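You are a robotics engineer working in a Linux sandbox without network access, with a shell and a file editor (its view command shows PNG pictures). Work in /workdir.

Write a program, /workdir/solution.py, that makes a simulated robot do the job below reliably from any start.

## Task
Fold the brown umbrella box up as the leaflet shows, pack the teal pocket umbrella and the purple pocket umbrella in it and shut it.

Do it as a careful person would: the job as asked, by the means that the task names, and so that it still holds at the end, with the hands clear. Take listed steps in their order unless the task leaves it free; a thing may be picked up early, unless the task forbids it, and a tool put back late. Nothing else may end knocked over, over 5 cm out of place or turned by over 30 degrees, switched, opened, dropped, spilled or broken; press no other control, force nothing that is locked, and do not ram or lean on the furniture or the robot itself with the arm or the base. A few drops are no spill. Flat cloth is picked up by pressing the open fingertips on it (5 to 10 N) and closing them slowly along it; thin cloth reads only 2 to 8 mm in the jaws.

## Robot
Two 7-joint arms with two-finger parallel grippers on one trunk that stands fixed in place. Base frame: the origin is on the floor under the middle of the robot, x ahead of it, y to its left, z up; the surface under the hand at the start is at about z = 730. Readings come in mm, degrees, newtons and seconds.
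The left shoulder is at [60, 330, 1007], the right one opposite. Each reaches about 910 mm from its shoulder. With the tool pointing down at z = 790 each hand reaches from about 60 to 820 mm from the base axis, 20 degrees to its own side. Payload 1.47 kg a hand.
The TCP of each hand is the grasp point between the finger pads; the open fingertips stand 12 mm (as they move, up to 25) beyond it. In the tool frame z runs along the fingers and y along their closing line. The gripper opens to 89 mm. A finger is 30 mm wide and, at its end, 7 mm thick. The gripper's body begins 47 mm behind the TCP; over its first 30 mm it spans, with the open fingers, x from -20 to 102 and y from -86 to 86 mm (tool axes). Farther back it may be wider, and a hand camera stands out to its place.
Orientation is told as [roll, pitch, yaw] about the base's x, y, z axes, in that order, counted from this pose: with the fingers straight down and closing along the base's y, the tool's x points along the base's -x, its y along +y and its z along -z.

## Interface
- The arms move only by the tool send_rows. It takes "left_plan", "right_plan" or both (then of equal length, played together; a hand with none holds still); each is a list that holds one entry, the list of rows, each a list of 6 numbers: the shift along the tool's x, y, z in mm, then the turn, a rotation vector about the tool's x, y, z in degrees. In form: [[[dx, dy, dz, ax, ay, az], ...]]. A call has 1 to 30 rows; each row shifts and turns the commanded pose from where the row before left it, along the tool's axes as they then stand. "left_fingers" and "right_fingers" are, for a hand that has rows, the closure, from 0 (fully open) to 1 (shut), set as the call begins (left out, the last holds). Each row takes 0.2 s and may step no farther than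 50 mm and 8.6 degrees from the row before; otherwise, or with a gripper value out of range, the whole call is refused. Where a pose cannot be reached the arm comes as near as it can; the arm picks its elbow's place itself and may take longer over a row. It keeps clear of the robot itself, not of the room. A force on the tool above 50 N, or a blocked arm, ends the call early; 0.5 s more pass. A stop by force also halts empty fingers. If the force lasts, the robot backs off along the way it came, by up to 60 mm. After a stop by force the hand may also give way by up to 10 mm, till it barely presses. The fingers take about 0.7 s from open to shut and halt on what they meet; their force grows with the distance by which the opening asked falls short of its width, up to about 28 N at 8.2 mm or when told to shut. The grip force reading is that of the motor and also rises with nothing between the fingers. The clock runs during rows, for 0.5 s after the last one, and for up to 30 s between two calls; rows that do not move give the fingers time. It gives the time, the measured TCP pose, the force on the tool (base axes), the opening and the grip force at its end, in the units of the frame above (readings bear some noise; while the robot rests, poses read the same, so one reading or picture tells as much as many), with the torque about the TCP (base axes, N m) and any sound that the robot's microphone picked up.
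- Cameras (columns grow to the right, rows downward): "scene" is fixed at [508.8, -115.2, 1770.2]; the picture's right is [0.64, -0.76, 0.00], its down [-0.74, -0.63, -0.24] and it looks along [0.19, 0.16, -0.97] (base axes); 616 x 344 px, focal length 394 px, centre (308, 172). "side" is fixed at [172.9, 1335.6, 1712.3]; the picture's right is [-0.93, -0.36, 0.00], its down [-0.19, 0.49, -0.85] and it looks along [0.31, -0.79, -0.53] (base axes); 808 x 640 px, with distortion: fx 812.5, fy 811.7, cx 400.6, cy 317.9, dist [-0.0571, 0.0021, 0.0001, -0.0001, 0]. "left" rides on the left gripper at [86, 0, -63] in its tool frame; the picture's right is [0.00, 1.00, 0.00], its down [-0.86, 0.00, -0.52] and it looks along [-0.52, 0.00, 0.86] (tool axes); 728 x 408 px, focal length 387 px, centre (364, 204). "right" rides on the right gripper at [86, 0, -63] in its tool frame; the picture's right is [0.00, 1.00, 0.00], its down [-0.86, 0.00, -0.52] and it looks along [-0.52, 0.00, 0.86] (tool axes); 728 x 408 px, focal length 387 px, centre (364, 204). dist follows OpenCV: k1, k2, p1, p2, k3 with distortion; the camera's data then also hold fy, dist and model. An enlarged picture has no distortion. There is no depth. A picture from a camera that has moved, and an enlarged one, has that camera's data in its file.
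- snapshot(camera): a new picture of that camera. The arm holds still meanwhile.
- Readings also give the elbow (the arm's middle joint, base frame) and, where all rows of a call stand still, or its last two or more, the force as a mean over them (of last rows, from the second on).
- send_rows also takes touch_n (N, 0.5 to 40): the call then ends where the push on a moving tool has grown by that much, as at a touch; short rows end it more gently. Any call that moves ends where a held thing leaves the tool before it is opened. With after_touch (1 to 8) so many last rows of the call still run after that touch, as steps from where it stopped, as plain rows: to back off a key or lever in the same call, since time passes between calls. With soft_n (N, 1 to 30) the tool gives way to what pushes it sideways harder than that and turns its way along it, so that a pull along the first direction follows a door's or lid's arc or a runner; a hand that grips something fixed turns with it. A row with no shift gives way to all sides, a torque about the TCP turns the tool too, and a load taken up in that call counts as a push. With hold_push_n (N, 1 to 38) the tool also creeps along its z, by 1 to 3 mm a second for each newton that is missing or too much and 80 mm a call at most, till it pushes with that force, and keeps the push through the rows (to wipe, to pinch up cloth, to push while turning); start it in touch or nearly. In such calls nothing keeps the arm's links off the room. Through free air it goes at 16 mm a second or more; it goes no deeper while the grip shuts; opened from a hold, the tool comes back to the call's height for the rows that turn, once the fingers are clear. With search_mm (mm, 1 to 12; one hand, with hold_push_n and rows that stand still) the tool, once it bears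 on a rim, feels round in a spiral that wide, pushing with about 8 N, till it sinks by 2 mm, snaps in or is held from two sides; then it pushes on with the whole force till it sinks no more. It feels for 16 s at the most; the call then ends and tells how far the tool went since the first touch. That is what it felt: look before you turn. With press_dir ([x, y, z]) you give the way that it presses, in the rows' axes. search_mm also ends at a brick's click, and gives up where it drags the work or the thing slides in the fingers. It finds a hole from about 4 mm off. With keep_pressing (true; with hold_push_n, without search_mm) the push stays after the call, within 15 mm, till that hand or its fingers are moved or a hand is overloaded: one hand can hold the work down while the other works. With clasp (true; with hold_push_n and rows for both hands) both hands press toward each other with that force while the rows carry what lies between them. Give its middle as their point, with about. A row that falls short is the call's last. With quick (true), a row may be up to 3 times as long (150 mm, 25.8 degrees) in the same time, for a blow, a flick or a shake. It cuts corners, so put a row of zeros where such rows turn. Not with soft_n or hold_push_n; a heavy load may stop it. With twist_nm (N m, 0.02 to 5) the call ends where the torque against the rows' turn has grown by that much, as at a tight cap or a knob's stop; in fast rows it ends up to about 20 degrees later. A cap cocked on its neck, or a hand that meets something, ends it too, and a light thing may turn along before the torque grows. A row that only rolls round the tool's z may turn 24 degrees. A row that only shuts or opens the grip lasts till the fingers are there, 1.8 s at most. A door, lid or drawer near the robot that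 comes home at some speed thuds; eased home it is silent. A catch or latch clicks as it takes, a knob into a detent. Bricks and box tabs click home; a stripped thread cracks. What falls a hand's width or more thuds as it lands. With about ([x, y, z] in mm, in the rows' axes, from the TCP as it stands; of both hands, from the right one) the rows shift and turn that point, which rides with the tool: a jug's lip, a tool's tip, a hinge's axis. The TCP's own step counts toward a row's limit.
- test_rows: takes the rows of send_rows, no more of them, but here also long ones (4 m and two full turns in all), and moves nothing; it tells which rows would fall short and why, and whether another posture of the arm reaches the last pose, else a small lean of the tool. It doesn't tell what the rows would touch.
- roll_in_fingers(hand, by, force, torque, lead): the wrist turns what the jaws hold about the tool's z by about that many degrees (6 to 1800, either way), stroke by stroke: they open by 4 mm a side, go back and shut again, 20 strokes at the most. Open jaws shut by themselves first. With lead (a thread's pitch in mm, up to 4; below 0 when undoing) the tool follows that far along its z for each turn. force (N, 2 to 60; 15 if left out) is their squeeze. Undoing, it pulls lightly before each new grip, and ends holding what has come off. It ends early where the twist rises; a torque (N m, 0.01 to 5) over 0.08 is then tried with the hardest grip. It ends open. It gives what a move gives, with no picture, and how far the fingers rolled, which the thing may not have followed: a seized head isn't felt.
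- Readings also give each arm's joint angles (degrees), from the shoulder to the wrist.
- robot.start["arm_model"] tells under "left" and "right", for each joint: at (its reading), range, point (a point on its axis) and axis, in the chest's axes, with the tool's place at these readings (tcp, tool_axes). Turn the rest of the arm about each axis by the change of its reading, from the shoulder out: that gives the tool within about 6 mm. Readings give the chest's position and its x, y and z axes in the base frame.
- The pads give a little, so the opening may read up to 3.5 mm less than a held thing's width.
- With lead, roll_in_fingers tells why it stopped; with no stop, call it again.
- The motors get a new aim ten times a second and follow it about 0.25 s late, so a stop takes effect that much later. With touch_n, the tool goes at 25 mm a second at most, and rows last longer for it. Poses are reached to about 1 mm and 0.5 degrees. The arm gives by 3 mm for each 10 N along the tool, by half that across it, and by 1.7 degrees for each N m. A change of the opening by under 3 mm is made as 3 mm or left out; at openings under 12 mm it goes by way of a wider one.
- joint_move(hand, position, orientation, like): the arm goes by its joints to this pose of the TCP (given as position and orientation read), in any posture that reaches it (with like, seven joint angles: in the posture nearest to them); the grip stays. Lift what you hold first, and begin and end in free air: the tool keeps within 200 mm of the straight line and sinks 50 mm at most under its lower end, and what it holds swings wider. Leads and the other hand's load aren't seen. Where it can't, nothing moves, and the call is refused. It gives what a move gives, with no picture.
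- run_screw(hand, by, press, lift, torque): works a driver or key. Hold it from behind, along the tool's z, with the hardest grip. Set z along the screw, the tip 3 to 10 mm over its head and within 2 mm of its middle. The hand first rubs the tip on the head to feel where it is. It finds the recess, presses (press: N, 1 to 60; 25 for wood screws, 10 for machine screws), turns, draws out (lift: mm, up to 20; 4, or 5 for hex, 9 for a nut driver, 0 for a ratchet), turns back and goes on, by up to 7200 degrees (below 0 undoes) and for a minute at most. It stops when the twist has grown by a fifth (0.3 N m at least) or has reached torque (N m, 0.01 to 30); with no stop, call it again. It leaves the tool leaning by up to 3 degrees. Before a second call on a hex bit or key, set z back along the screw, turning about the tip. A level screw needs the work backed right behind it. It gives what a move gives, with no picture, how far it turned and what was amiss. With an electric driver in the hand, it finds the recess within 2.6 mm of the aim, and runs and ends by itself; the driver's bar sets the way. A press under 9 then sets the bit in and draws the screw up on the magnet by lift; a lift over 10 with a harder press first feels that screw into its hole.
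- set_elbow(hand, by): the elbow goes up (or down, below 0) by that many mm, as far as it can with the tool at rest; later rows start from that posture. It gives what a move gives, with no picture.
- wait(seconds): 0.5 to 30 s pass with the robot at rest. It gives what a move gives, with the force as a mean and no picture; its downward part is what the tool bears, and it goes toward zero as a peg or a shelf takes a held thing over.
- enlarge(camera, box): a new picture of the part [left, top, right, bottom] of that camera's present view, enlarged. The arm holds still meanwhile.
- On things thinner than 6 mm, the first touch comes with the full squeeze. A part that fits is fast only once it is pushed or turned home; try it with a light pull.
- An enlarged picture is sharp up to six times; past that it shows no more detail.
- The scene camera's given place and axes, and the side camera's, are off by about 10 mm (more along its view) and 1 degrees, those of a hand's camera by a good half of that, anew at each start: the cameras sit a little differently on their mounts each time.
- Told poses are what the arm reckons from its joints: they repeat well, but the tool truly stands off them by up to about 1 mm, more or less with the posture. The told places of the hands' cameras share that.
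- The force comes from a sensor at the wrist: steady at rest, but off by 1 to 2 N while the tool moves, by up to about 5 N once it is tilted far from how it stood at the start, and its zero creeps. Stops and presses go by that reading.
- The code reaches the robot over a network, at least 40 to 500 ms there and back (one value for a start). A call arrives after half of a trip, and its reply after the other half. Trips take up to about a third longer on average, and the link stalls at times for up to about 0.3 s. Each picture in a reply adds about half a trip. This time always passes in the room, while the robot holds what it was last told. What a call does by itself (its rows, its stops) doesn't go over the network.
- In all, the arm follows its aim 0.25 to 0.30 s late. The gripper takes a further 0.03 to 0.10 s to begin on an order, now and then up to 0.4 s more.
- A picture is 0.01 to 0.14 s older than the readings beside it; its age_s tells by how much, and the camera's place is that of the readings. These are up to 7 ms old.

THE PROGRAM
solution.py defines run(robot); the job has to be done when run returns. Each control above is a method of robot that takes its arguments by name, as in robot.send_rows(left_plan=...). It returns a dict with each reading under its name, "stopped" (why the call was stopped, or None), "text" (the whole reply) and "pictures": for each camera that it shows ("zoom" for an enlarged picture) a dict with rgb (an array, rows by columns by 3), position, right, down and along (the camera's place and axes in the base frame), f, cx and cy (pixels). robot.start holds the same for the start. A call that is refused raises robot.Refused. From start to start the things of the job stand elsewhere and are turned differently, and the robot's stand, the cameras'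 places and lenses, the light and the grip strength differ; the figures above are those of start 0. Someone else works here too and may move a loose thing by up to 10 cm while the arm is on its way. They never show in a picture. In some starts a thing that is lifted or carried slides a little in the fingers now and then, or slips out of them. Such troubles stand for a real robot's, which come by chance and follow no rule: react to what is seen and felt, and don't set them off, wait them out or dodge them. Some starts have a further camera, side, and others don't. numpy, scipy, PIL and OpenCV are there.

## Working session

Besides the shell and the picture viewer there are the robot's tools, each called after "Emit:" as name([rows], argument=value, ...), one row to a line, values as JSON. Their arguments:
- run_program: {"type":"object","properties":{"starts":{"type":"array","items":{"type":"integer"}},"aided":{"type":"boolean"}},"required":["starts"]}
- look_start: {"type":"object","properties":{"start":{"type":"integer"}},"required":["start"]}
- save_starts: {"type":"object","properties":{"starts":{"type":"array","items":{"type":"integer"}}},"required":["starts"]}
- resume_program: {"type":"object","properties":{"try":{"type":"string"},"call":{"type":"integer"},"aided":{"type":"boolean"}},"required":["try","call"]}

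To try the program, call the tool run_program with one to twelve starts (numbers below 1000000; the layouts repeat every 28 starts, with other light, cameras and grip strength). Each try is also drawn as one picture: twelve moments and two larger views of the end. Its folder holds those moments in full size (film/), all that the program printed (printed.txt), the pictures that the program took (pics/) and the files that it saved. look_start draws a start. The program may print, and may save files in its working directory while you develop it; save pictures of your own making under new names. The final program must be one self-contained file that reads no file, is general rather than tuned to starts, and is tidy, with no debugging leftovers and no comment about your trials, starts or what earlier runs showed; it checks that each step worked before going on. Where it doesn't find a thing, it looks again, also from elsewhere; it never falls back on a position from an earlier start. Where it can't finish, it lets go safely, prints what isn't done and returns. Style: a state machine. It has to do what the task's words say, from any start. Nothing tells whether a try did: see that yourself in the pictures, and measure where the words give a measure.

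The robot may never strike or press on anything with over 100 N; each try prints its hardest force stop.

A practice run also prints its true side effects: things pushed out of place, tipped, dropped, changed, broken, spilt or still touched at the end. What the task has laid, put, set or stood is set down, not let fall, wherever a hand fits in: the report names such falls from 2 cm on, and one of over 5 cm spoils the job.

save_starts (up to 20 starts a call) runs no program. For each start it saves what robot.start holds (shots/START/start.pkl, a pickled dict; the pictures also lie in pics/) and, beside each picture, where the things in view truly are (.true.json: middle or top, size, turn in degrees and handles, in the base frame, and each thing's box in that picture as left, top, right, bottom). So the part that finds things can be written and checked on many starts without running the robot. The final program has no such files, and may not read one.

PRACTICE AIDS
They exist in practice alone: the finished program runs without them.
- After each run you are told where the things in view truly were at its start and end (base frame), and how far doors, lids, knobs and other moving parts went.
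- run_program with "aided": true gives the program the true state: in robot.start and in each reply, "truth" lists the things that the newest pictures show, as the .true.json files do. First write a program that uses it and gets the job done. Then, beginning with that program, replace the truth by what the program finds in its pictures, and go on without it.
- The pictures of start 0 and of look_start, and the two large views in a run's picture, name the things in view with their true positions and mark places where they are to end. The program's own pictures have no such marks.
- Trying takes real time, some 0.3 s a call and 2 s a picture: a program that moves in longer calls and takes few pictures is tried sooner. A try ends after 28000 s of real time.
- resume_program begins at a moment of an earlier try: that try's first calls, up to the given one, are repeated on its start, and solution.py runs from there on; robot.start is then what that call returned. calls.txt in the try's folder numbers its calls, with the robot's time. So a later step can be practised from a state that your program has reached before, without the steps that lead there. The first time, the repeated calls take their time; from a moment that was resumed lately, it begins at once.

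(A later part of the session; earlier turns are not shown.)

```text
truly, at the start (base frame, mm): brown umbrella box middle [514.0, -11.0, 731.0], turned -117.0 degrees; teal pocket umbrella middle [545.0, 259.0, 744.0], turned -122.0 degrees; brown umbrella box inside top [515.0, -12.0, 733.0], turned -117.0 degrees; purple pocket umbrella middle [487.0, -304.0, 744.0], turned -98.0 degrees; brown umbrella box left front ear middle [490.0, 139.0, 731.0], turned to -0.0 degrees (shut 90.0, open 0.0); brown umbrella box wall top middle [413.0, 40.0, 731.0], turned to -0.0 degrees (shut 90.0, open 0.0); brown umbrella box inner wall middle [391.0, 52.0, 731.0], turned to 0.0 degrees (shut 90.0, open 0.0); brown umbrella box front wall middle [435.0, 29.0, 731.0], turned to -0.0 degrees (shut 90.0, open 0.0); brown umbrella box left side middle [570.0, 98.0, 731.0], turned to 0.0 degrees (shut 90.0, open 0.0); brown umbrella box right side middle [457.0, -121.0, 731.0], turned to 0.0 degrees (shut 90.0, open 0.0); brown umbrella box right back ear middle [535.0, -161.0, 731.0], turned to 0.0 degrees (shut 90.0, open 0.0); brown umbrella box right front ear middle [377.0, -79.0, 731.0], turned to -0.0 degrees (shut 90.0, open 0.0); brown umbrella box left back ear middle [648.0, 58.0, 731.0], turned to 0.0 degrees (shut 90.0, open 0.0); brown umbrella box right lid wing middle [616.0, -192.0, 731.0], turned to 0.0 degrees (shut 90.0, open 0.0); brown umbrella box back wall middle [592.0, -52.0, 731.0], turned to -0.0 degrees (shut 90.0, open 0.0); brown umbrella box lid middle [666.0, -90.0, 731.0], turned to -0.0 degrees (shut 90.0, open 0.0)
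truly, at the end (base frame, mm): brown umbrella box middle [420.0, -112.0, 731.0], turned 1.0 degrees; teal pocket umbrella middle [420.0, -73.0, 747.0], turned -89.0 degrees; brown umbrella box inside top [420.0, -110.0, 733.0], turned 1.0 degrees; purple pocket umbrella middle [419.0, -133.0, 747.0], turned -89.0 degrees; brown umbrella box wall top middle [421.0, -175.0, 775.0], turned to 85.9 degrees (shut 90.0, open 0.0); brown umbrella box front wall middle [421.0, -179.0, 753.0], turned to 89.3 degrees (shut 90.0, open 0.0); brown umbrella box lid flap middle [421.0, -167.0, 755.0], turned to 85.8 degrees (shut 90.0, open 0.0); brown umbrella box inner wall middle [421.0, -172.0, 754.0], turned to 93.1 degrees (shut 90.0, open 0.0); brown umbrella box lid middle [420.0, -105.0, 774.0], turned to 93.7 degrees (shut 90.0, open 0.0); brown umbrella box right front ear middle [496.0, -174.0, 753.0], turned to 89.5 degrees (shut 90.0, open 0.0); brown umbrella box left front ear middle [347.0, -176.0, 753.0], turned to 89.5 degrees (shut 90.0, open 0.0); brown umbrella box right lid wing middle [518.0, -106.0, 758.0], turned to 87.4 degrees (shut 90.0, open 0.0); brown umbrella box left lid wing middle [323.0, -108.0, 758.0], turned to 87.4 degrees (shut 90.0, open 0.0); brown umbrella box right side middle [522.0, -111.0, 753.0], turned to 89.2 degrees (shut 90.0, open 0.0); brown umbrella box left side middle [319.0, -113.0, 753.0], turned to 89.3 degrees (shut 90.0, open 0.0); brown umbrella box back wall middle [420.0, -44.0, 753.0], turned to 87.1 degrees (shut 90.0, open 0.0)
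truly, parts that move: brown umbrella box left front ear turns from 90 (shut) to 0 (open) degrees: -0 at the start, -17.4 to 134.1 on the way, 89.5 at the end; brown umbrella box wall top turns from 90 (shut) to 0 (open) degrees: -0 at the start, -0 to 97.8 on the way, 85.9 at the end; brown umbrella box inner wall turns from 90 (shut) to 0 (open) degrees: 0 at the start, 0 to 109.1 on the way, 93.1 at the end; brown umbrella box front wall turns from 90 (shut) to 0 (open) degrees: -0 at the start, -0 to 90.7 on the way, 89.3 at the end; brown umbrella box left side turns from 90 (shut) to 0 (open) degrees: 0 at the start, 0 to 142.2 on the way, 89.3 at the end; brown umbrella box right side turns from 90 (shut) to 0 (open) degrees: 0 at the start, 0 to 142.2 on the way, 89.2 at the end; brown umbrella box right back ear turns from 90 (shut) to 0 (open) degrees: 0 at the start, -17.4 to 154.2 on the way, 84.7 at the end; brown umbrella box right front ear turns from 90 (shut) to 0 (open) degrees: -0 at the start, -17.4 to 133.8 on the way, 89.5 at the end
The box is folded, packed and shut.

start 3006: the program ran to its end; ended at 605 s after 315 calls; force stops 0; side effects: none; picture: runs/047_start3006/film.png
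truly, at the start (base frame, mm): brown umbrella box middle [580.0, 53.0, 731.0], turned -105.0 degrees; teal pocket umbrella middle [577.0, 314.0, 744.0], turned -76.0 degrees; brown umbrella box inside top [581.0, 53.0, 733.0], turned -105.0 degrees; purple pocket umbrella middle [556.0, -214.0, 744.0], turned -105.0 degrees; brown umbrella box right side middle [548.0, -66.0, 731.0], turned to 0.0 degrees (shut 90.0, open 0.0); brown umbrella box right back ear middle [633.0, -88.0, 731.0], turned to 0.0 degrees (shut 90.0, open 0.0); brown umbrella box right front ear middle [461.0, -43.0, 731.0], turned to -0.0 degrees (shut 90.0, open 0.0); brown umbrella box right lid wing middle [719.0, -101.0, 731.0], turned to 0.0 degrees (shut 90.0, open 0.0); brown umbrella box back wall middle [665.0, 31.0, 731.0], turned to -0.0 degrees (shut 90.0, open 0.0); brown umbrella box front wall middle [494.0, 75.0, 731.0], turned to -0.0 degrees (shut 90.0, open 0.0); brown umbrella box wall top middle [470.0, 82.0, 731.0], turned to -0.0 degrees (shut 90.0, open 0.0); brown umbrella box inner wall middle [447.0, 88.0, 731.0], turned to 0.0 degrees (shut 90.0, open 0.0); brown umbrella box left front ear middle [524.0, 195.0, 731.0], turned to -0.0 degrees (shut 90.0, open 0.0); brown umbrella box lid middle [745.0, 9.0, 731.0], turned to -0.0 degrees (shut 90.0, open 0.0); brown umbrella box left side middle [611.0, 172.0, 731.0], turned to 0.0 degrees (shut 90.0, open 0.0); brown umbrella box lid flap middle [821.0, -11.0, 731.0], turned to 0.0 degrees (shut 90.0, open 0.0)
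truly, at the end (base frame, mm): brown umbrella box middle [469.0, -64.0, 731.0], turned 0.0 degrees; teal pocket umbrella middle [466.0, -28.0, 747.0], turned -90.0 degrees; brown umbrella box inside top [469.0, -62.0, 733.0], turned 0.0 degrees; purple pocket umbrella middle [469.0, -86.0, 747.0], turned -90.0 degrees; brown umbrella box wall top middle [468.0, -128.0, 775.0], turned to 86.9 degrees (shut 90.0, open 0.0); brown umbrella box lid flap middle [468.0, -119.0, 757.0], turned to 86.3 degrees (shut 90.0, open 0.0); brown umbrella box front wall middle [468.0, -131.0, 753.0], turned to 89.3 degrees (shut 90.0, open 0.0); brown umbrella box inner wall middle [468.0, -124.0, 754.0], turned to 92.1 degrees (shut 90.0, open 0.0); brown umbrella box lid middle [469.0, -57.0, 774.0], turned to 93.1 degrees (shut 90.0, open 0.0); brown umbrella box right front ear middle [543.0, -127.0, 753.0], turned to 89.5 degrees (shut 90.0, open 0.0); brown umbrella box left front ear middle [394.0, -127.0, 753.0], turned to 89.5 degrees (shut 90.0, open 0.0); brown umbrella box right lid wing middle [566.0, -60.0, 758.0], turned to 87.4 degrees (shut 90.0, open 0.0); brown umbrella box left lid wing middle [371.0, -59.0, 758.0], turned to 87.3 degrees (shut 90.0, open 0.0); brown umbrella box right side middle [570.0, -64.0, 753.0], turned to 89.5 degrees (shut 90.0, open 0.0); brown umbrella box left side middle [367.0, -64.0, 753.0], turned to 89.1 degrees (shut 90.0, open 0.0); brown umbrella box back wall middle [469.0, 4.0, 753.0], turned to 87.0 degrees (shut 90.0, open 0.0)
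truly, parts that move: brown umbrella box right side turns from 90 (shut) to 0 (open) degrees: 0 at the start, 0 to 141.4 on the way, 89.5 at the end; brown umbrella box right back ear turns from 90 (shut) to 0 (open) degrees: 0 at the start, -14.8 to 154.6 on the way, 85.3 at the end; brown umbrella box right front ear turns from 90 (shut) to 0 (open) degrees: -0 at the start, -14.8 to 134 on the way, 89.5 at the end; brown umbrella box right lid wing turns from 90 (shut) to 0 (open) degrees: 0 at the start, 0 to 146.6 on the way, 87.4 at the end; brown umbrella box back wall turns from 90 (shut) to 0 (open) degrees: -0 at the start, -0.1 to 90.6 on the way, 87 at the end; brown umbrella box front wall turns from 90 (shut) to 0 (open) degrees: -0 at the start, -0 to 90.7 on the way, 89.3 at the end; brown umbrella box wall top turns from 90 (shut) to 0 (open) degrees: -0 at the start, -0 to 97.6 on the way, 86.9 at the end; brown umbrella box inner wall turns from 90 (shut) to 0 (open) degrees: 0 at the start, 0 to 108.6 on the way, 92.1 at the end
The box is folded, packed and shut.

start 3007: the program ran to its end; ended at 614 s after 317 calls; force stops 0; side effects: none; picture: runs/047_start3007/film.png
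truly, at the start (base frame, mm): brown umbrella box middle [572.0, -110.0, 731.0], turned -85.0 degrees; teal pocket umbrella middle [573.0, 169.0, 744.0], turned -119.0 degrees; brown umbrella box inside top [574.0, -110.0, 733.0], turned -85.0 degrees; purple pocket umbrella middle [567.0, -362.0, 744.0], turned -100.0 degrees; brown umbrella box right front ear middle [493.0, -240.0, 731.0], turned to -0.0 degrees (shut 90.0, open 0.0); brown umbrella box right side middle [583.0, -232.0, 731.0], turned to 0.0 degrees (shut 90.0, open 0.0); brown umbrella box right back ear middle [670.0, -224.0, 731.0], turned to 0.0 degrees (shut 90.0, open 0.0); brown umbrella box front wall middle [484.0, -118.0, 731.0], turned to -0.0 degrees (shut 90.0, open 0.0); brown umbrella box wall top middle [459.0, -120.0, 731.0], turned to -0.0 degrees (shut 90.0, open 0.0); brown umbrella box inner wall middle [435.0, -122.0, 731.0], turned to 0.0 degrees (shut 90.0, open 0.0); brown umbrella box right lid wing middle [755.0, -207.0, 731.0], turned to 0.0 degrees (shut 90.0, open 0.0); brown umbrella box back wall middle [660.0, -102.0, 731.0], turned to -0.0 degrees (shut 90.0, open 0.0); brown umbrella box lid middle [742.0, -94.0, 731.0], turned to -0.0 degrees (shut 90.0, open 0.0); brown umbrella box left front ear middle [471.0, 5.0, 731.0], turned to -0.0 degrees (shut 90.0, open 0.0); brown umbrella box left side middle [561.0, 13.0, 731.0], turned to 0.0 degrees (shut 90.0, open 0.0)
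truly, at the end (base frame, mm): brown umbrella box middle [472.0, 5.0, 731.0], turned -180.0 degrees; teal pocket umbrella middle [470.0, 27.0, 747.0], turned -90.0 degrees; brown umbrella box inside top [472.0, 3.0, 733.0], turned -180.0 degrees; purple pocket umbrella middle [471.0, -31.0, 747.0], turned -90.0 degrees; brown umbrella box wall top middle [471.0, 69.0, 775.0], turned to 83.8 degrees (shut 90.0, open 0.0); brown umbrella box lid flap middle [471.0, 60.0, 756.0], turned to 86.2 degrees (shut 90.0, open 0.0); brown umbrella box front wall middle [471.0, 72.0, 753.0], turned to 89.3 degrees (shut 90.0, open 0.0); brown umbrella box inner wall middle [471.0, 65.0, 754.0], turned to 95.2 degrees (shut 90.0, open 0.0); brown umbrella box lid middle [472.0, -2.0, 774.0], turned to 93.3 degrees (shut 90.0, open 0.0); brown umbrella box right front ear middle [396.0, 68.0, 753.0], turned to 89.5 degrees (shut 90.0, open 0.0); brown umbrella box left front ear middle [546.0, 69.0, 753.0], turned to 89.5 degrees (shut 90.0, open 0.0); brown umbrella box right lid wing middle [374.0, 0.0, 758.0], turned to 87.4 degrees (shut 90.0, open 0.0); brown umbrella box left lid wing middle [569.0, 1.0, 758.0], turned to 87.3 degrees (shut 90.0, open 0.0); brown umbrella box right side middle [370.0, 4.0, 753.0], turned to 89.5 degrees (shut 90.0, open 0.0); brown umbrella box left side middle [573.0, 6.0, 753.0], turned to 89.2 degrees (shut 90.0, open 0.0); brown umbrella box back wall middle [472.0, -63.0, 753.0], turned to 87.1 degrees (shut 90.0, open 0.0)
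truly, parts that move: brown umbrella box right front ear turns from 90 (shut) to 0 (open) degrees: -0 at the start, -19.9 to 135.9 on the way, 89.5 at the end; brown umbrella box right side turns from 90 (shut) to 0 (open) degrees: 0 at the start, 0 to 143.1 on the way, 89.5 at the end; brown umbrella box right back ear turns from 90 (shut) to 0 (open) degrees: 0 at the start, -19.9 to 153.7 on the way, 85.2 at the end; brown umbrella box front wall turns from 90 (shut) to 0 (open) degrees: -0 at the start, -0 to 90.6 on the way, 89.3 at the end; brown umbrella box wall top turns from 90 (shut) to 0 (open) degrees: -0 at the start, -0 to 97.4 on the way, 83.8 at the end; brown umbrella box inner wall turns from 90 (shut) to 0 (open) degrees: 0 at the start, 0 to 111.4 on the way, 95.2 at the end; brown umbrella box right lid wing turns from 90 (shut) to 0 (open) degrees: 0 at the start, 0 to 145.7 on the way, 87.4 at the end; brown umbrella box back wall turns from 90 (shut) to 0 (open) degrees: -0 at the start, -0.2 to 90.6 on the way, 87.1 at the end
The box is folded, packed and shut.

start 3008: the program ran to its end; ended at 609 s after 315 calls; force stops 0; side effects: none; picture: runs/047_start3008/film.png
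truly, at the start (base frame, mm): brown umbrella box middle [508.0, -22.0, 731.0], turned -65.0 degrees; teal pocket umbrella middle [520.0, 244.0, 744.0], turned -77.0 degrees; brown umbrella box inside top [510.0, -21.0, 733.0], turned -65.0 degrees; purple pocket umbrella middle [517.0, -294.0, 744.0], turned -90.0 degrees; brown umbrella box left side middle [456.0, 90.0, 731.0], turned to 0.0 degrees (shut 90.0, open 0.0); brown umbrella box left back ear middle [535.0, 127.0, 731.0], turned to 0.0 degrees (shut 90.0, open 0.0); brown umbrella box left front ear middle [374.0, 51.0, 731.0], turned to -0.0 degrees (shut 90.0, open 0.0); brown umbrella box left lid wing middle [618.0, 154.0, 731.0], turned to 0.0 degrees (shut 90.0, open 0.0); brown umbrella box back wall middle [588.0, 16.0, 731.0], turned to -0.0 degrees (shut 90.0, open 0.0); brown umbrella box front wall middle [428.0, -59.0, 731.0], turned to -0.0 degrees (shut 90.0, open 0.0); brown umbrella box wall top middle [406.0, -70.0, 731.0], turned to -0.0 degrees (shut 90.0, open 0.0); brown umbrella box inner wall middle [384.0, -80.0, 731.0], turned to 0.0 degrees (shut 90.0, open 0.0); brown umbrella box lid middle [663.0, 51.0, 731.0], turned to -0.0 degrees (shut 90.0, open 0.0); brown umbrella box right front ear middle [479.0, -172.0, 731.0], turned to -0.0 degrees (shut 90.0, open 0.0); brown umbrella box right side middle [561.0, -133.0, 731.0], turned to 0.0 degrees (shut 90.0, open 0.0); brown umbrella box lid flap middle [734.0, 84.0, 731.0], turned to 0.0 degrees (shut 90.0, open 0.0)
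truly, at the end (base frame, mm): brown umbrella box middle [422.0, 96.0, 731.0], turned 180.0 degrees; teal pocket umbrella middle [421.0, 117.0, 747.0], turned -90.0 degrees; brown umbrella box inside top [422.0, 94.0, 733.0], turned 180.0 degrees; purple pocket umbrella middle [420.0, 58.0, 747.0], turned -90.0 degrees; brown umbrella box wall top middle [422.0, 159.0, 775.0], turned to 85.3 degrees (shut 90.0, open 0.0); brown umbrella box lid flap middle [422.0, 151.0, 756.0], turned to 86.3 degrees (shut 90.0, open 0.0); brown umbrella box front wall middle [422.0, 162.0, 753.0], turned to 89.3 degrees (shut 90.0, open 0.0); brown umbrella box inner wall middle [422.0, 155.0, 754.0], turned to 93.7 degrees (shut 90.0, open 0.0); brown umbrella box lid middle [422.0, 89.0, 774.0], turned to 93.2 degrees (shut 90.0, open 0.0); brown umbrella box left front ear middle [497.0, 159.0, 753.0], turned to 89.5 degrees (shut 90.0, open 0.0); brown umbrella box right lid wing middle [324.0, 92.0, 758.0], turned to 87.3 degrees (shut 90.0, open 0.0); brown umbrella box left lid wing middle [520.0, 91.0, 758.0], turned to 87.3 degrees (shut 90.0, open 0.0); brown umbrella box right side middle [320.0, 96.0, 753.0], turned to 89.2 degrees (shut 90.0, open 0.0); brown umbrella box left side middle [524.0, 95.0, 753.0], turned to 89.1 degrees (shut 90.0, open 0.0); brown umbrella box back wall middle [422.0, 28.0, 753.0], turned to 87.1 degrees (shut 90.0, open 0.0); brown umbrella box right back ear middle [345.0, 32.0, 753.0], turned to 89.3 degrees (shut 90.0, open 0.0)
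truly, parts that move: brown umbrella box left side turns from 90 (shut) to 0 (open) degrees: 0 at the start, 0 to 139.8 on the way, 89.1 at the end; brown umbrella box left back ear turns from 90 (shut) to 0 (open) degrees: 0 at the start, -11.3 to 154.6 on the way, 84.4 at the end; brown umbrella box left front ear turns from 90 (shut) to 0 (open) degrees: -0 at the start, -11.3 to 134.7 on the way, 89.5 at the end; brown umbrella box left lid wing turns from 90 (shut) to 0 (open) degrees: 0 at the start, 0 to 144.9 on the way, 87.3 at the end; brown umbrella box back wall turns from 90 (shut) to 0 (open) degrees: -0 at the start, -0.4 to 90.6 on the way, 87.1 at the end; brown umbrella box front wall turns from 90 (shut) to 0 (open) degrees: -0 at the start, -0 to 90.6 on the way, 89.3 at the end; brown umbrella box wall top turns from 90 (shut) to 0 (open) degrees: -0 at the start, -0 to 97.8 on the way, 85.3 at the end; brown umbrella box inner wall turns from 90 (shut) to 0 (open) degrees: 0 at the start, 0 to 110.8 on the way, 93.7 at the end
The box is folded, packed and shut.

start 3009: the program ran to its end; ended at 627 s after 313 calls; force stops 0; side effects: none; picture: runs/047_start3009/film.png
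truly, at the start (base frame, mm): brown umbrella box middle [483.0, -8.0, 731.0], turned -114.0 degrees; teal pocket umbrella middle [497.0, 266.0, 744.0], turned -100.0 degrees; brown umbrella box inside top [485.0, -8.0, 733.0], turned -114.0 degrees; purple pocket umbrella middle [489.0, -242.0, 744.0], turned -110.0 degrees; brown umbrella box right back ear middle [514.0, -155.0, 731.0], turned to 0.0 degrees (shut 90.0, open 0.0); brown umbrella box right side middle [434.0, -120.0, 731.0], turned to 0.0 degrees (shut 90.0, open 0.0); brown umbrella box right lid wing middle [597.0, -181.0, 731.0], turned to 0.0 degrees (shut 90.0, open 0.0); brown umbrella box back wall middle [564.0, -43.0, 731.0], turned to -0.0 degrees (shut 90.0, open 0.0); brown umbrella box right front ear middle [351.0, -84.0, 731.0], turned to -0.0 degrees (shut 90.0, open 0.0); brown umbrella box lid middle [640.0, -77.0, 731.0], turned to -0.0 degrees (shut 90.0, open 0.0); brown umbrella box lid flap middle [712.0, -108.0, 731.0], turned to 0.0 degrees (shut 90.0, open 0.0); brown umbrella box left front ear middle [450.0, 141.0, 731.0], turned to -0.0 degrees (shut 90.0, open 0.0); brown umbrella box front wall middle [403.0, 28.0, 731.0], turned to -0.0 degrees (shut 90.0, open 0.0); brown umbrella box wall top middle [380.0, 38.0, 731.0], turned to -0.0 degrees (shut 90.0, open 0.0); brown umbrella box left side middle [533.0, 105.0, 731.0], turned to 0.0 degrees (shut 90.0, open 0.0); brown umbrella box inner wall middle [357.0, 48.0, 731.0], turned to 0.0 degrees (shut 90.0, open 0.0)
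truly, at the end (base frame, mm): brown umbrella box middle [417.0, -95.0, 731.0], turned 0.0 degrees; teal pocket umbrella middle [415.0, -57.0, 747.0], turned -90.0 degrees; brown umbrella box inside top [417.0, -93.0, 733.0], turned 0.0 degrees; purple pocket umbrella middle [415.0, -116.0, 747.0], turned -90.0 degrees; brown umbrella box wall top middle [417.0, -158.0, 775.0], turned to 85.8 degrees (shut 90.0, open 0.0); brown umbrella box front wall middle [417.0, -162.0, 753.0], turned to 89.3 degrees (shut 90.0, open 0.0); brown umbrella box lid flap middle [417.0, -150.0, 756.0], turned to 85.9 degrees (shut 90.0, open 0.0); brown umbrella box inner wall middle [417.0, -154.0, 754.0], turned to 93.2 degrees (shut 90.0, open 0.0); brown umbrella box lid middle [417.0, -88.0, 774.0], turned to 93.6 degrees (shut 90.0, open 0.0); brown umbrella box left front ear middle [343.0, -158.0, 753.0], turned to 89.5 degrees (shut 90.0, open 0.0); brown umbrella box right front ear middle [492.0, -158.0, 753.0], turned to 89.5 degrees (shut 90.0, open 0.0); brown umbrella box left lid wing middle [320.0, -90.0, 758.0], turned to 87.4 degrees (shut 90.0, open 0.0); brown umbrella box right lid wing middle [515.0, -90.0, 758.0], turned to 87.4 degrees (shut 90.0, open 0.0); brown umbrella box left side middle [315.0, -95.0, 753.0], turned to 89.2 degrees (shut 90.0, open 0.0); brown umbrella box right side middle [519.0, -94.0, 753.0], turned to 89.3 degrees (shut 90.0, open 0.0); brown umbrella box back wall middle [417.0, -27.0, 753.0], turned to 87.1 degrees (shut 90.0, open 0.0)
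truly, parts that move: brown umbrella box right back ear turns from 90 (shut) to 0 (open) degrees: 0 at the start, -16.8 to 155.6 on the way, 84.9 at the end; brown umbrella box right side turns from 90 (shut) to 0 (open) degrees: 0 at the start, 0 to 142 on the way, 89.3 at the end; brown umbrella box right lid wing turns from 90 (shut) to 0 (open) degrees: 0 at the start, 0 to 145.8 on the way, 87.4 at the end; brown umbrella box back wall turns from 90 (shut) to 0 (open) degrees: -0 at the start, -0.1 to 90.6 on the way, 87.1 at the end; brown umbrella box right front ear turns from 90 (shut) to 0 (open) degrees: -0 at the start, -16.9 to 134.1 on the way, 89.5 at the end; brown umbrella box lid turns from 90 (shut) to 0 (open) degrees: -0 at the start, -0.1 to 93.6 on the way, 93.6 at the end; brown umbrella box lid flap turns from 90 (shut) to 0 (open) degrees: 0 at the start, 0 to 112.2 on the way, 85.9 at the end; brown umbrella box left front ear turns from 90 (shut) to 0 (open) degrees: -0 at the start, -17.6 to 134.5 on the way, 89.5 at the end
The box is folded, packed and shut.

start 3010: the program ran to its end; ended at 637 s after 315 calls; force stops 0; side effects: none; picture: runs/047_start3010/film.png
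truly, at the start (base frame, mm): brown umbrella box middle [481.0, 25.0, 731.0], turned -77.0 degrees; teal pocket umbrella middle [488.0, 273.0, 744.0], turned -85.0 degrees; brown umbrella box inside top [483.0, 25.0, 733.0], turned -77.0 degrees; purple pocket umbrella middle [517.0, -242.0, 744.0], turned -83.0 degrees; brown umbrella box left side middle [454.0, 145.0, 731.0], turned to 0.0 degrees (shut 90.0, open 0.0); brown umbrella box left back ear middle [539.0, 164.0, 731.0], turned to 0.0 degrees (shut 90.0, open 0.0); brown umbrella box left front ear middle [366.0, 124.0, 731.0], turned to -0.0 degrees (shut 90.0, open 0.0); brown umbrella box left lid wing middle [626.0, 174.0, 731.0], turned to 0.0 degrees (shut 90.0, open 0.0); brown umbrella box right front ear middle [421.0, -115.0, 731.0], turned to -0.0 degrees (shut 90.0, open 0.0); brown umbrella box back wall middle [567.0, 45.0, 731.0], turned to -0.0 degrees (shut 90.0, open 0.0); brown umbrella box inner wall middle [347.0, -6.0, 731.0], turned to 0.0 degrees (shut 90.0, open 0.0); brown umbrella box wall top middle [371.0, -1.0, 731.0], turned to -0.0 degrees (shut 90.0, open 0.0); brown umbrella box front wall middle [395.0, 5.0, 731.0], turned to -0.0 degrees (shut 90.0, open 0.0); brown umbrella box right side middle [509.0, -95.0, 731.0], turned to 0.0 degrees (shut 90.0, open 0.0); brown umbrella box lid middle [648.0, 63.0, 731.0], turned to -0.0 degrees (shut 90.0, open 0.0); brown umbrella box lid flap middle [725.0, 81.0, 731.0], turned to 0.0 degrees (shut 90.0, open 0.0)
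truly, at the end (base frame, mm): brown umbrella box middle [422.0, -97.0, 731.0], turned 0.0 degrees; teal pocket umbrella middle [421.0, -60.0, 747.0], turned -90.0 degrees; brown umbrella box inside top [422.0, -95.0, 733.0], turned 0.0 degrees; purple pocket umbrella middle [419.0, -119.0, 747.0], turned -90.0 degrees; brown umbrella box wall top middle [422.0, -161.0, 775.0], turned to 85.0 degrees (shut 90.0, open 0.0); brown umbrella box lid flap middle [422.0, -152.0, 756.0], turned to 86.1 degrees (shut 90.0, open 0.0); brown umbrella box front wall middle [422.0, -164.0, 753.0], turned to 89.3 degrees (shut 90.0, open 0.0); brown umbrella box inner wall middle [422.0, -157.0, 754.0], turned to 94.1 degrees (shut 90.0, open 0.0); brown umbrella box lid middle [422.0, -90.0, 774.0], turned to 93.4 degrees (shut 90.0, open 0.0); brown umbrella box left front ear middle [347.0, -161.0, 753.0], turned to 89.5 degrees (shut 90.0, open 0.0); brown umbrella box right front ear middle [497.0, -160.0, 753.0], turned to 89.5 degrees (shut 90.0, open 0.0); brown umbrella box left lid wing middle [324.0, -93.0, 758.0], turned to 87.3 degrees (shut 90.0, open 0.0); brown umbrella box right lid wing middle [519.0, -92.0, 758.0], turned to 87.3 degrees (shut 90.0, open 0.0); brown umbrella box left side middle [320.0, -98.0, 753.0], turned to 89.2 degrees (shut 90.0, open 0.0); brown umbrella box right side middle [524.0, -97.0, 753.0], turned to 89.2 degrees (shut 90.0, open 0.0); brown umbrella box back wall middle [421.0, -29.0, 753.0], turned to 87.1 degrees (shut 90.0, open 0.0)
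truly, parts that move: brown umbrella box left side turns from 90 (shut) to 0 (open) degrees: 0 at the start, 0 to 141.1 on the way, 89.2 at the end; brown umbrella box left back ear turns from 90 (shut) to 0 (open) degrees: 0 at the start, -14 to 153.7 on the way, 84.1 at the end; brown umbrella box left front ear turns from 90 (shut) to 0 (open) degrees: -0 at the start, -14 to 134.5 on the way, 89.5 at the end; brown umbrella box left lid wing turns from 90 (shut) to 0 (open) degrees: 0 at the start, 0 to 146.5 on the way, 87.3 at the end; brown umbrella box right front ear turns from 90 (shut) to 0 (open) degrees: -0 at the start, -19.2 to 134.2 on the way, 89.5 at the end; brown umbrella box back wall turns from 90 (shut) to 0 (open) degrees: -0 at the start, -0.1 to 90.6 on the way, 87.1 at the end; brown umbrella box inner wall turns from 90 (shut) to 0 (open) degrees: 0 at the start, 0 to 109.8 on the way, 94.1 at the end; brown umbrella box wall top turns from 90 (shut) to 0 (open) degrees: -0 at the start, -0 to 97.8 on the way, 85 at the end
The box is folded, packed and shut.

start 3011: the program ran to its end; ended at 703 s after 315 calls; force stops 0; side effects: none; picture: runs/047_start3011/film.png
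truly, at the start (base frame, mm): brown umbrella box middle [477.0, 41.0, 731.0], turned -75.0 degrees; teal pocket umbrella middle [504.0, 275.0, 744.0], turned -82.0 degrees; brown umbrella box inside top [479.0, 42.0, 733.0], turned -75.0 degrees; purple pocket umbrella middle [514.0, -236.0, 744.0], turned -83.0 degrees; brown umbrella box right back ear middle [593.0, -55.0, 731.0], turned to 0.0 degrees (shut 90.0, open 0.0); brown umbrella box right side middle [509.0, -78.0, 731.0], turned to 0.0 degrees (shut 90.0, open 0.0); brown umbrella box right lid wing middle [674.0, -24.0, 731.0], turned to 0.0 degrees (shut 90.0, open 0.0); brown umbrella box right front ear middle [421.0, -100.0, 731.0], turned to -0.0 degrees (shut 90.0, open 0.0); brown umbrella box left side middle [446.0, 161.0, 731.0], turned to 0.0 degrees (shut 90.0, open 0.0); brown umbrella box left front ear middle [359.0, 137.0, 731.0], turned to -0.0 degrees (shut 90.0, open 0.0); brown umbrella box left back ear middle [531.0, 182.0, 731.0], turned to 0.0 degrees (shut 90.0, open 0.0); brown umbrella box back wall middle [563.0, 64.0, 731.0], turned to -0.0 degrees (shut 90.0, open 0.0); brown umbrella box front wall middle [392.0, 19.0, 731.0], turned to -0.0 degrees (shut 90.0, open 0.0); brown umbrella box wall top middle [368.0, 13.0, 731.0], turned to -0.0 degrees (shut 90.0, open 0.0); brown umbrella box left lid wing middle [617.0, 195.0, 731.0], turned to 0.0 degrees (shut 90.0, open 0.0); brown umbrella box lid middle [643.0, 85.0, 731.0], turned to -0.0 degrees (shut 90.0, open 0.0)
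truly, at the end (base frame, mm): brown umbrella box middle [422.0, -98.0, 731.0], turned 1.0 degrees; teal pocket umbrella middle [422.0, -61.0, 747.0], turned -90.0 degrees; brown umbrella box inside top [422.0, -96.0, 733.0], turned 1.0 degrees; purple pocket umbrella middle [420.0, -119.0, 747.0], turned -90.0 degrees; brown umbrella box wall top middle [423.0, -161.0, 775.0], turned to 85.0 degrees (shut 90.0, open 0.0); brown umbrella box lid flap middle [423.0, -153.0, 756.0], turned to 86.0 degrees (shut 90.0, open 0.0); brown umbrella box front wall middle [423.0, -165.0, 753.0], turned to 89.3 degrees (shut 90.0, open 0.0); brown umbrella box inner wall middle [423.0, -158.0, 754.0], turned to 94.0 degrees (shut 90.0, open 0.0); brown umbrella box lid middle [422.0, -91.0, 774.0], turned to 93.5 degrees (shut 90.0, open 0.0); brown umbrella box left front ear middle [349.0, -162.0, 753.0], turned to 89.5 degrees (shut 90.0, open 0.0); brown umbrella box right front ear middle [498.0, -160.0, 753.0], turned to 89.5 degrees (shut 90.0, open 0.0); brown umbrella box left lid wing middle [324.0, -95.0, 758.0], turned to 87.3 degrees (shut 90.0, open 0.0); brown umbrella box right lid wing middle [520.0, -92.0, 758.0], turned to 87.5 degrees (shut 90.0, open 0.0); brown umbrella box left side middle [320.0, -99.0, 753.0], turned to 89.2 degrees (shut 90.0, open 0.0); brown umbrella box right side middle [524.0, -96.0, 753.0], turned to 89.6 degrees (shut 90.0, open 0.0); brown umbrella box back wall middle [421.0, -30.0, 753.0], turned to 87.1 degrees (shut 90.0, open 0.0)
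truly, parts that move: brown umbrella box right back ear turns from 90 (shut) to 0 (open) degrees: 0 at the start, -14.9 to 154.1 on the way, 85.3 at the end; brown umbrella box right side turns from 90 (shut) to 0 (open) degrees: 0 at the start, 0 to 141.5 on the way, 89.6 at the end; brown umbrella box right lid wing turns from 90 (shut) to 0 (open) degrees: 0 at the start, 0 to 143.9 on the way, 87.5 at the end; brown umbrella box right front ear turns from 90 (shut) to 0 (open) degrees: -0 at the start, -14.9 to 136.9 on the way, 89.5 at the end; brown umbrella box left side turns from 90 (shut) to 0 (open) degrees: 0 at the start, 0 to 141.4 on the way, 89.2 at the end; brown umbrella box left front ear turns from 90 (shut) to 0 (open) degrees: -0 at the start, -14.8 to 133.9 on the way, 89.5 at the end; brown umbrella box left back ear turns from 90 (shut) to 0 (open) degrees: 0 at the start, -14.8 to 153.5 on the way, 84.3 at the end; brown umbrella box back wall turns from 90 (shut) to 0 (open) degrees: -0 at the start, -0.2 to 90.6 on the way, 87.1 at the end
The box is folded, packed and shut.
```

```bash
cd /workdir && md5sum solution.py && ls runs | tail -15 && ls runs/047_start3000 runs/047_start3000/film && cat runs/047_start3005/printed.txt
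```

```text
a81b2f3740e8b909fa43ddb9060e0cfc  solution.py
046_start2109
046_start2110
046_start2111
047_start3000
047_start3001
047_start3002
047_start3003
047_start3004
047_start3005
047_start3006
047_start3007
047_start3008
047_start3009
047_start3010
047_start3011
runs/047_start3000:
calls.txt
film
film.png
pics
printed.txt
solution.py

runs/047_start3000/film:
00_0s.png
01_25s.png
02_62s.png
03_90s.png
04_117s.png
05_153s.png
06_220s.png
07_277s.png
08_346s.png
09_429s.png
10_595s.png
11_680s.png
The box is folded, packed and shut.
```

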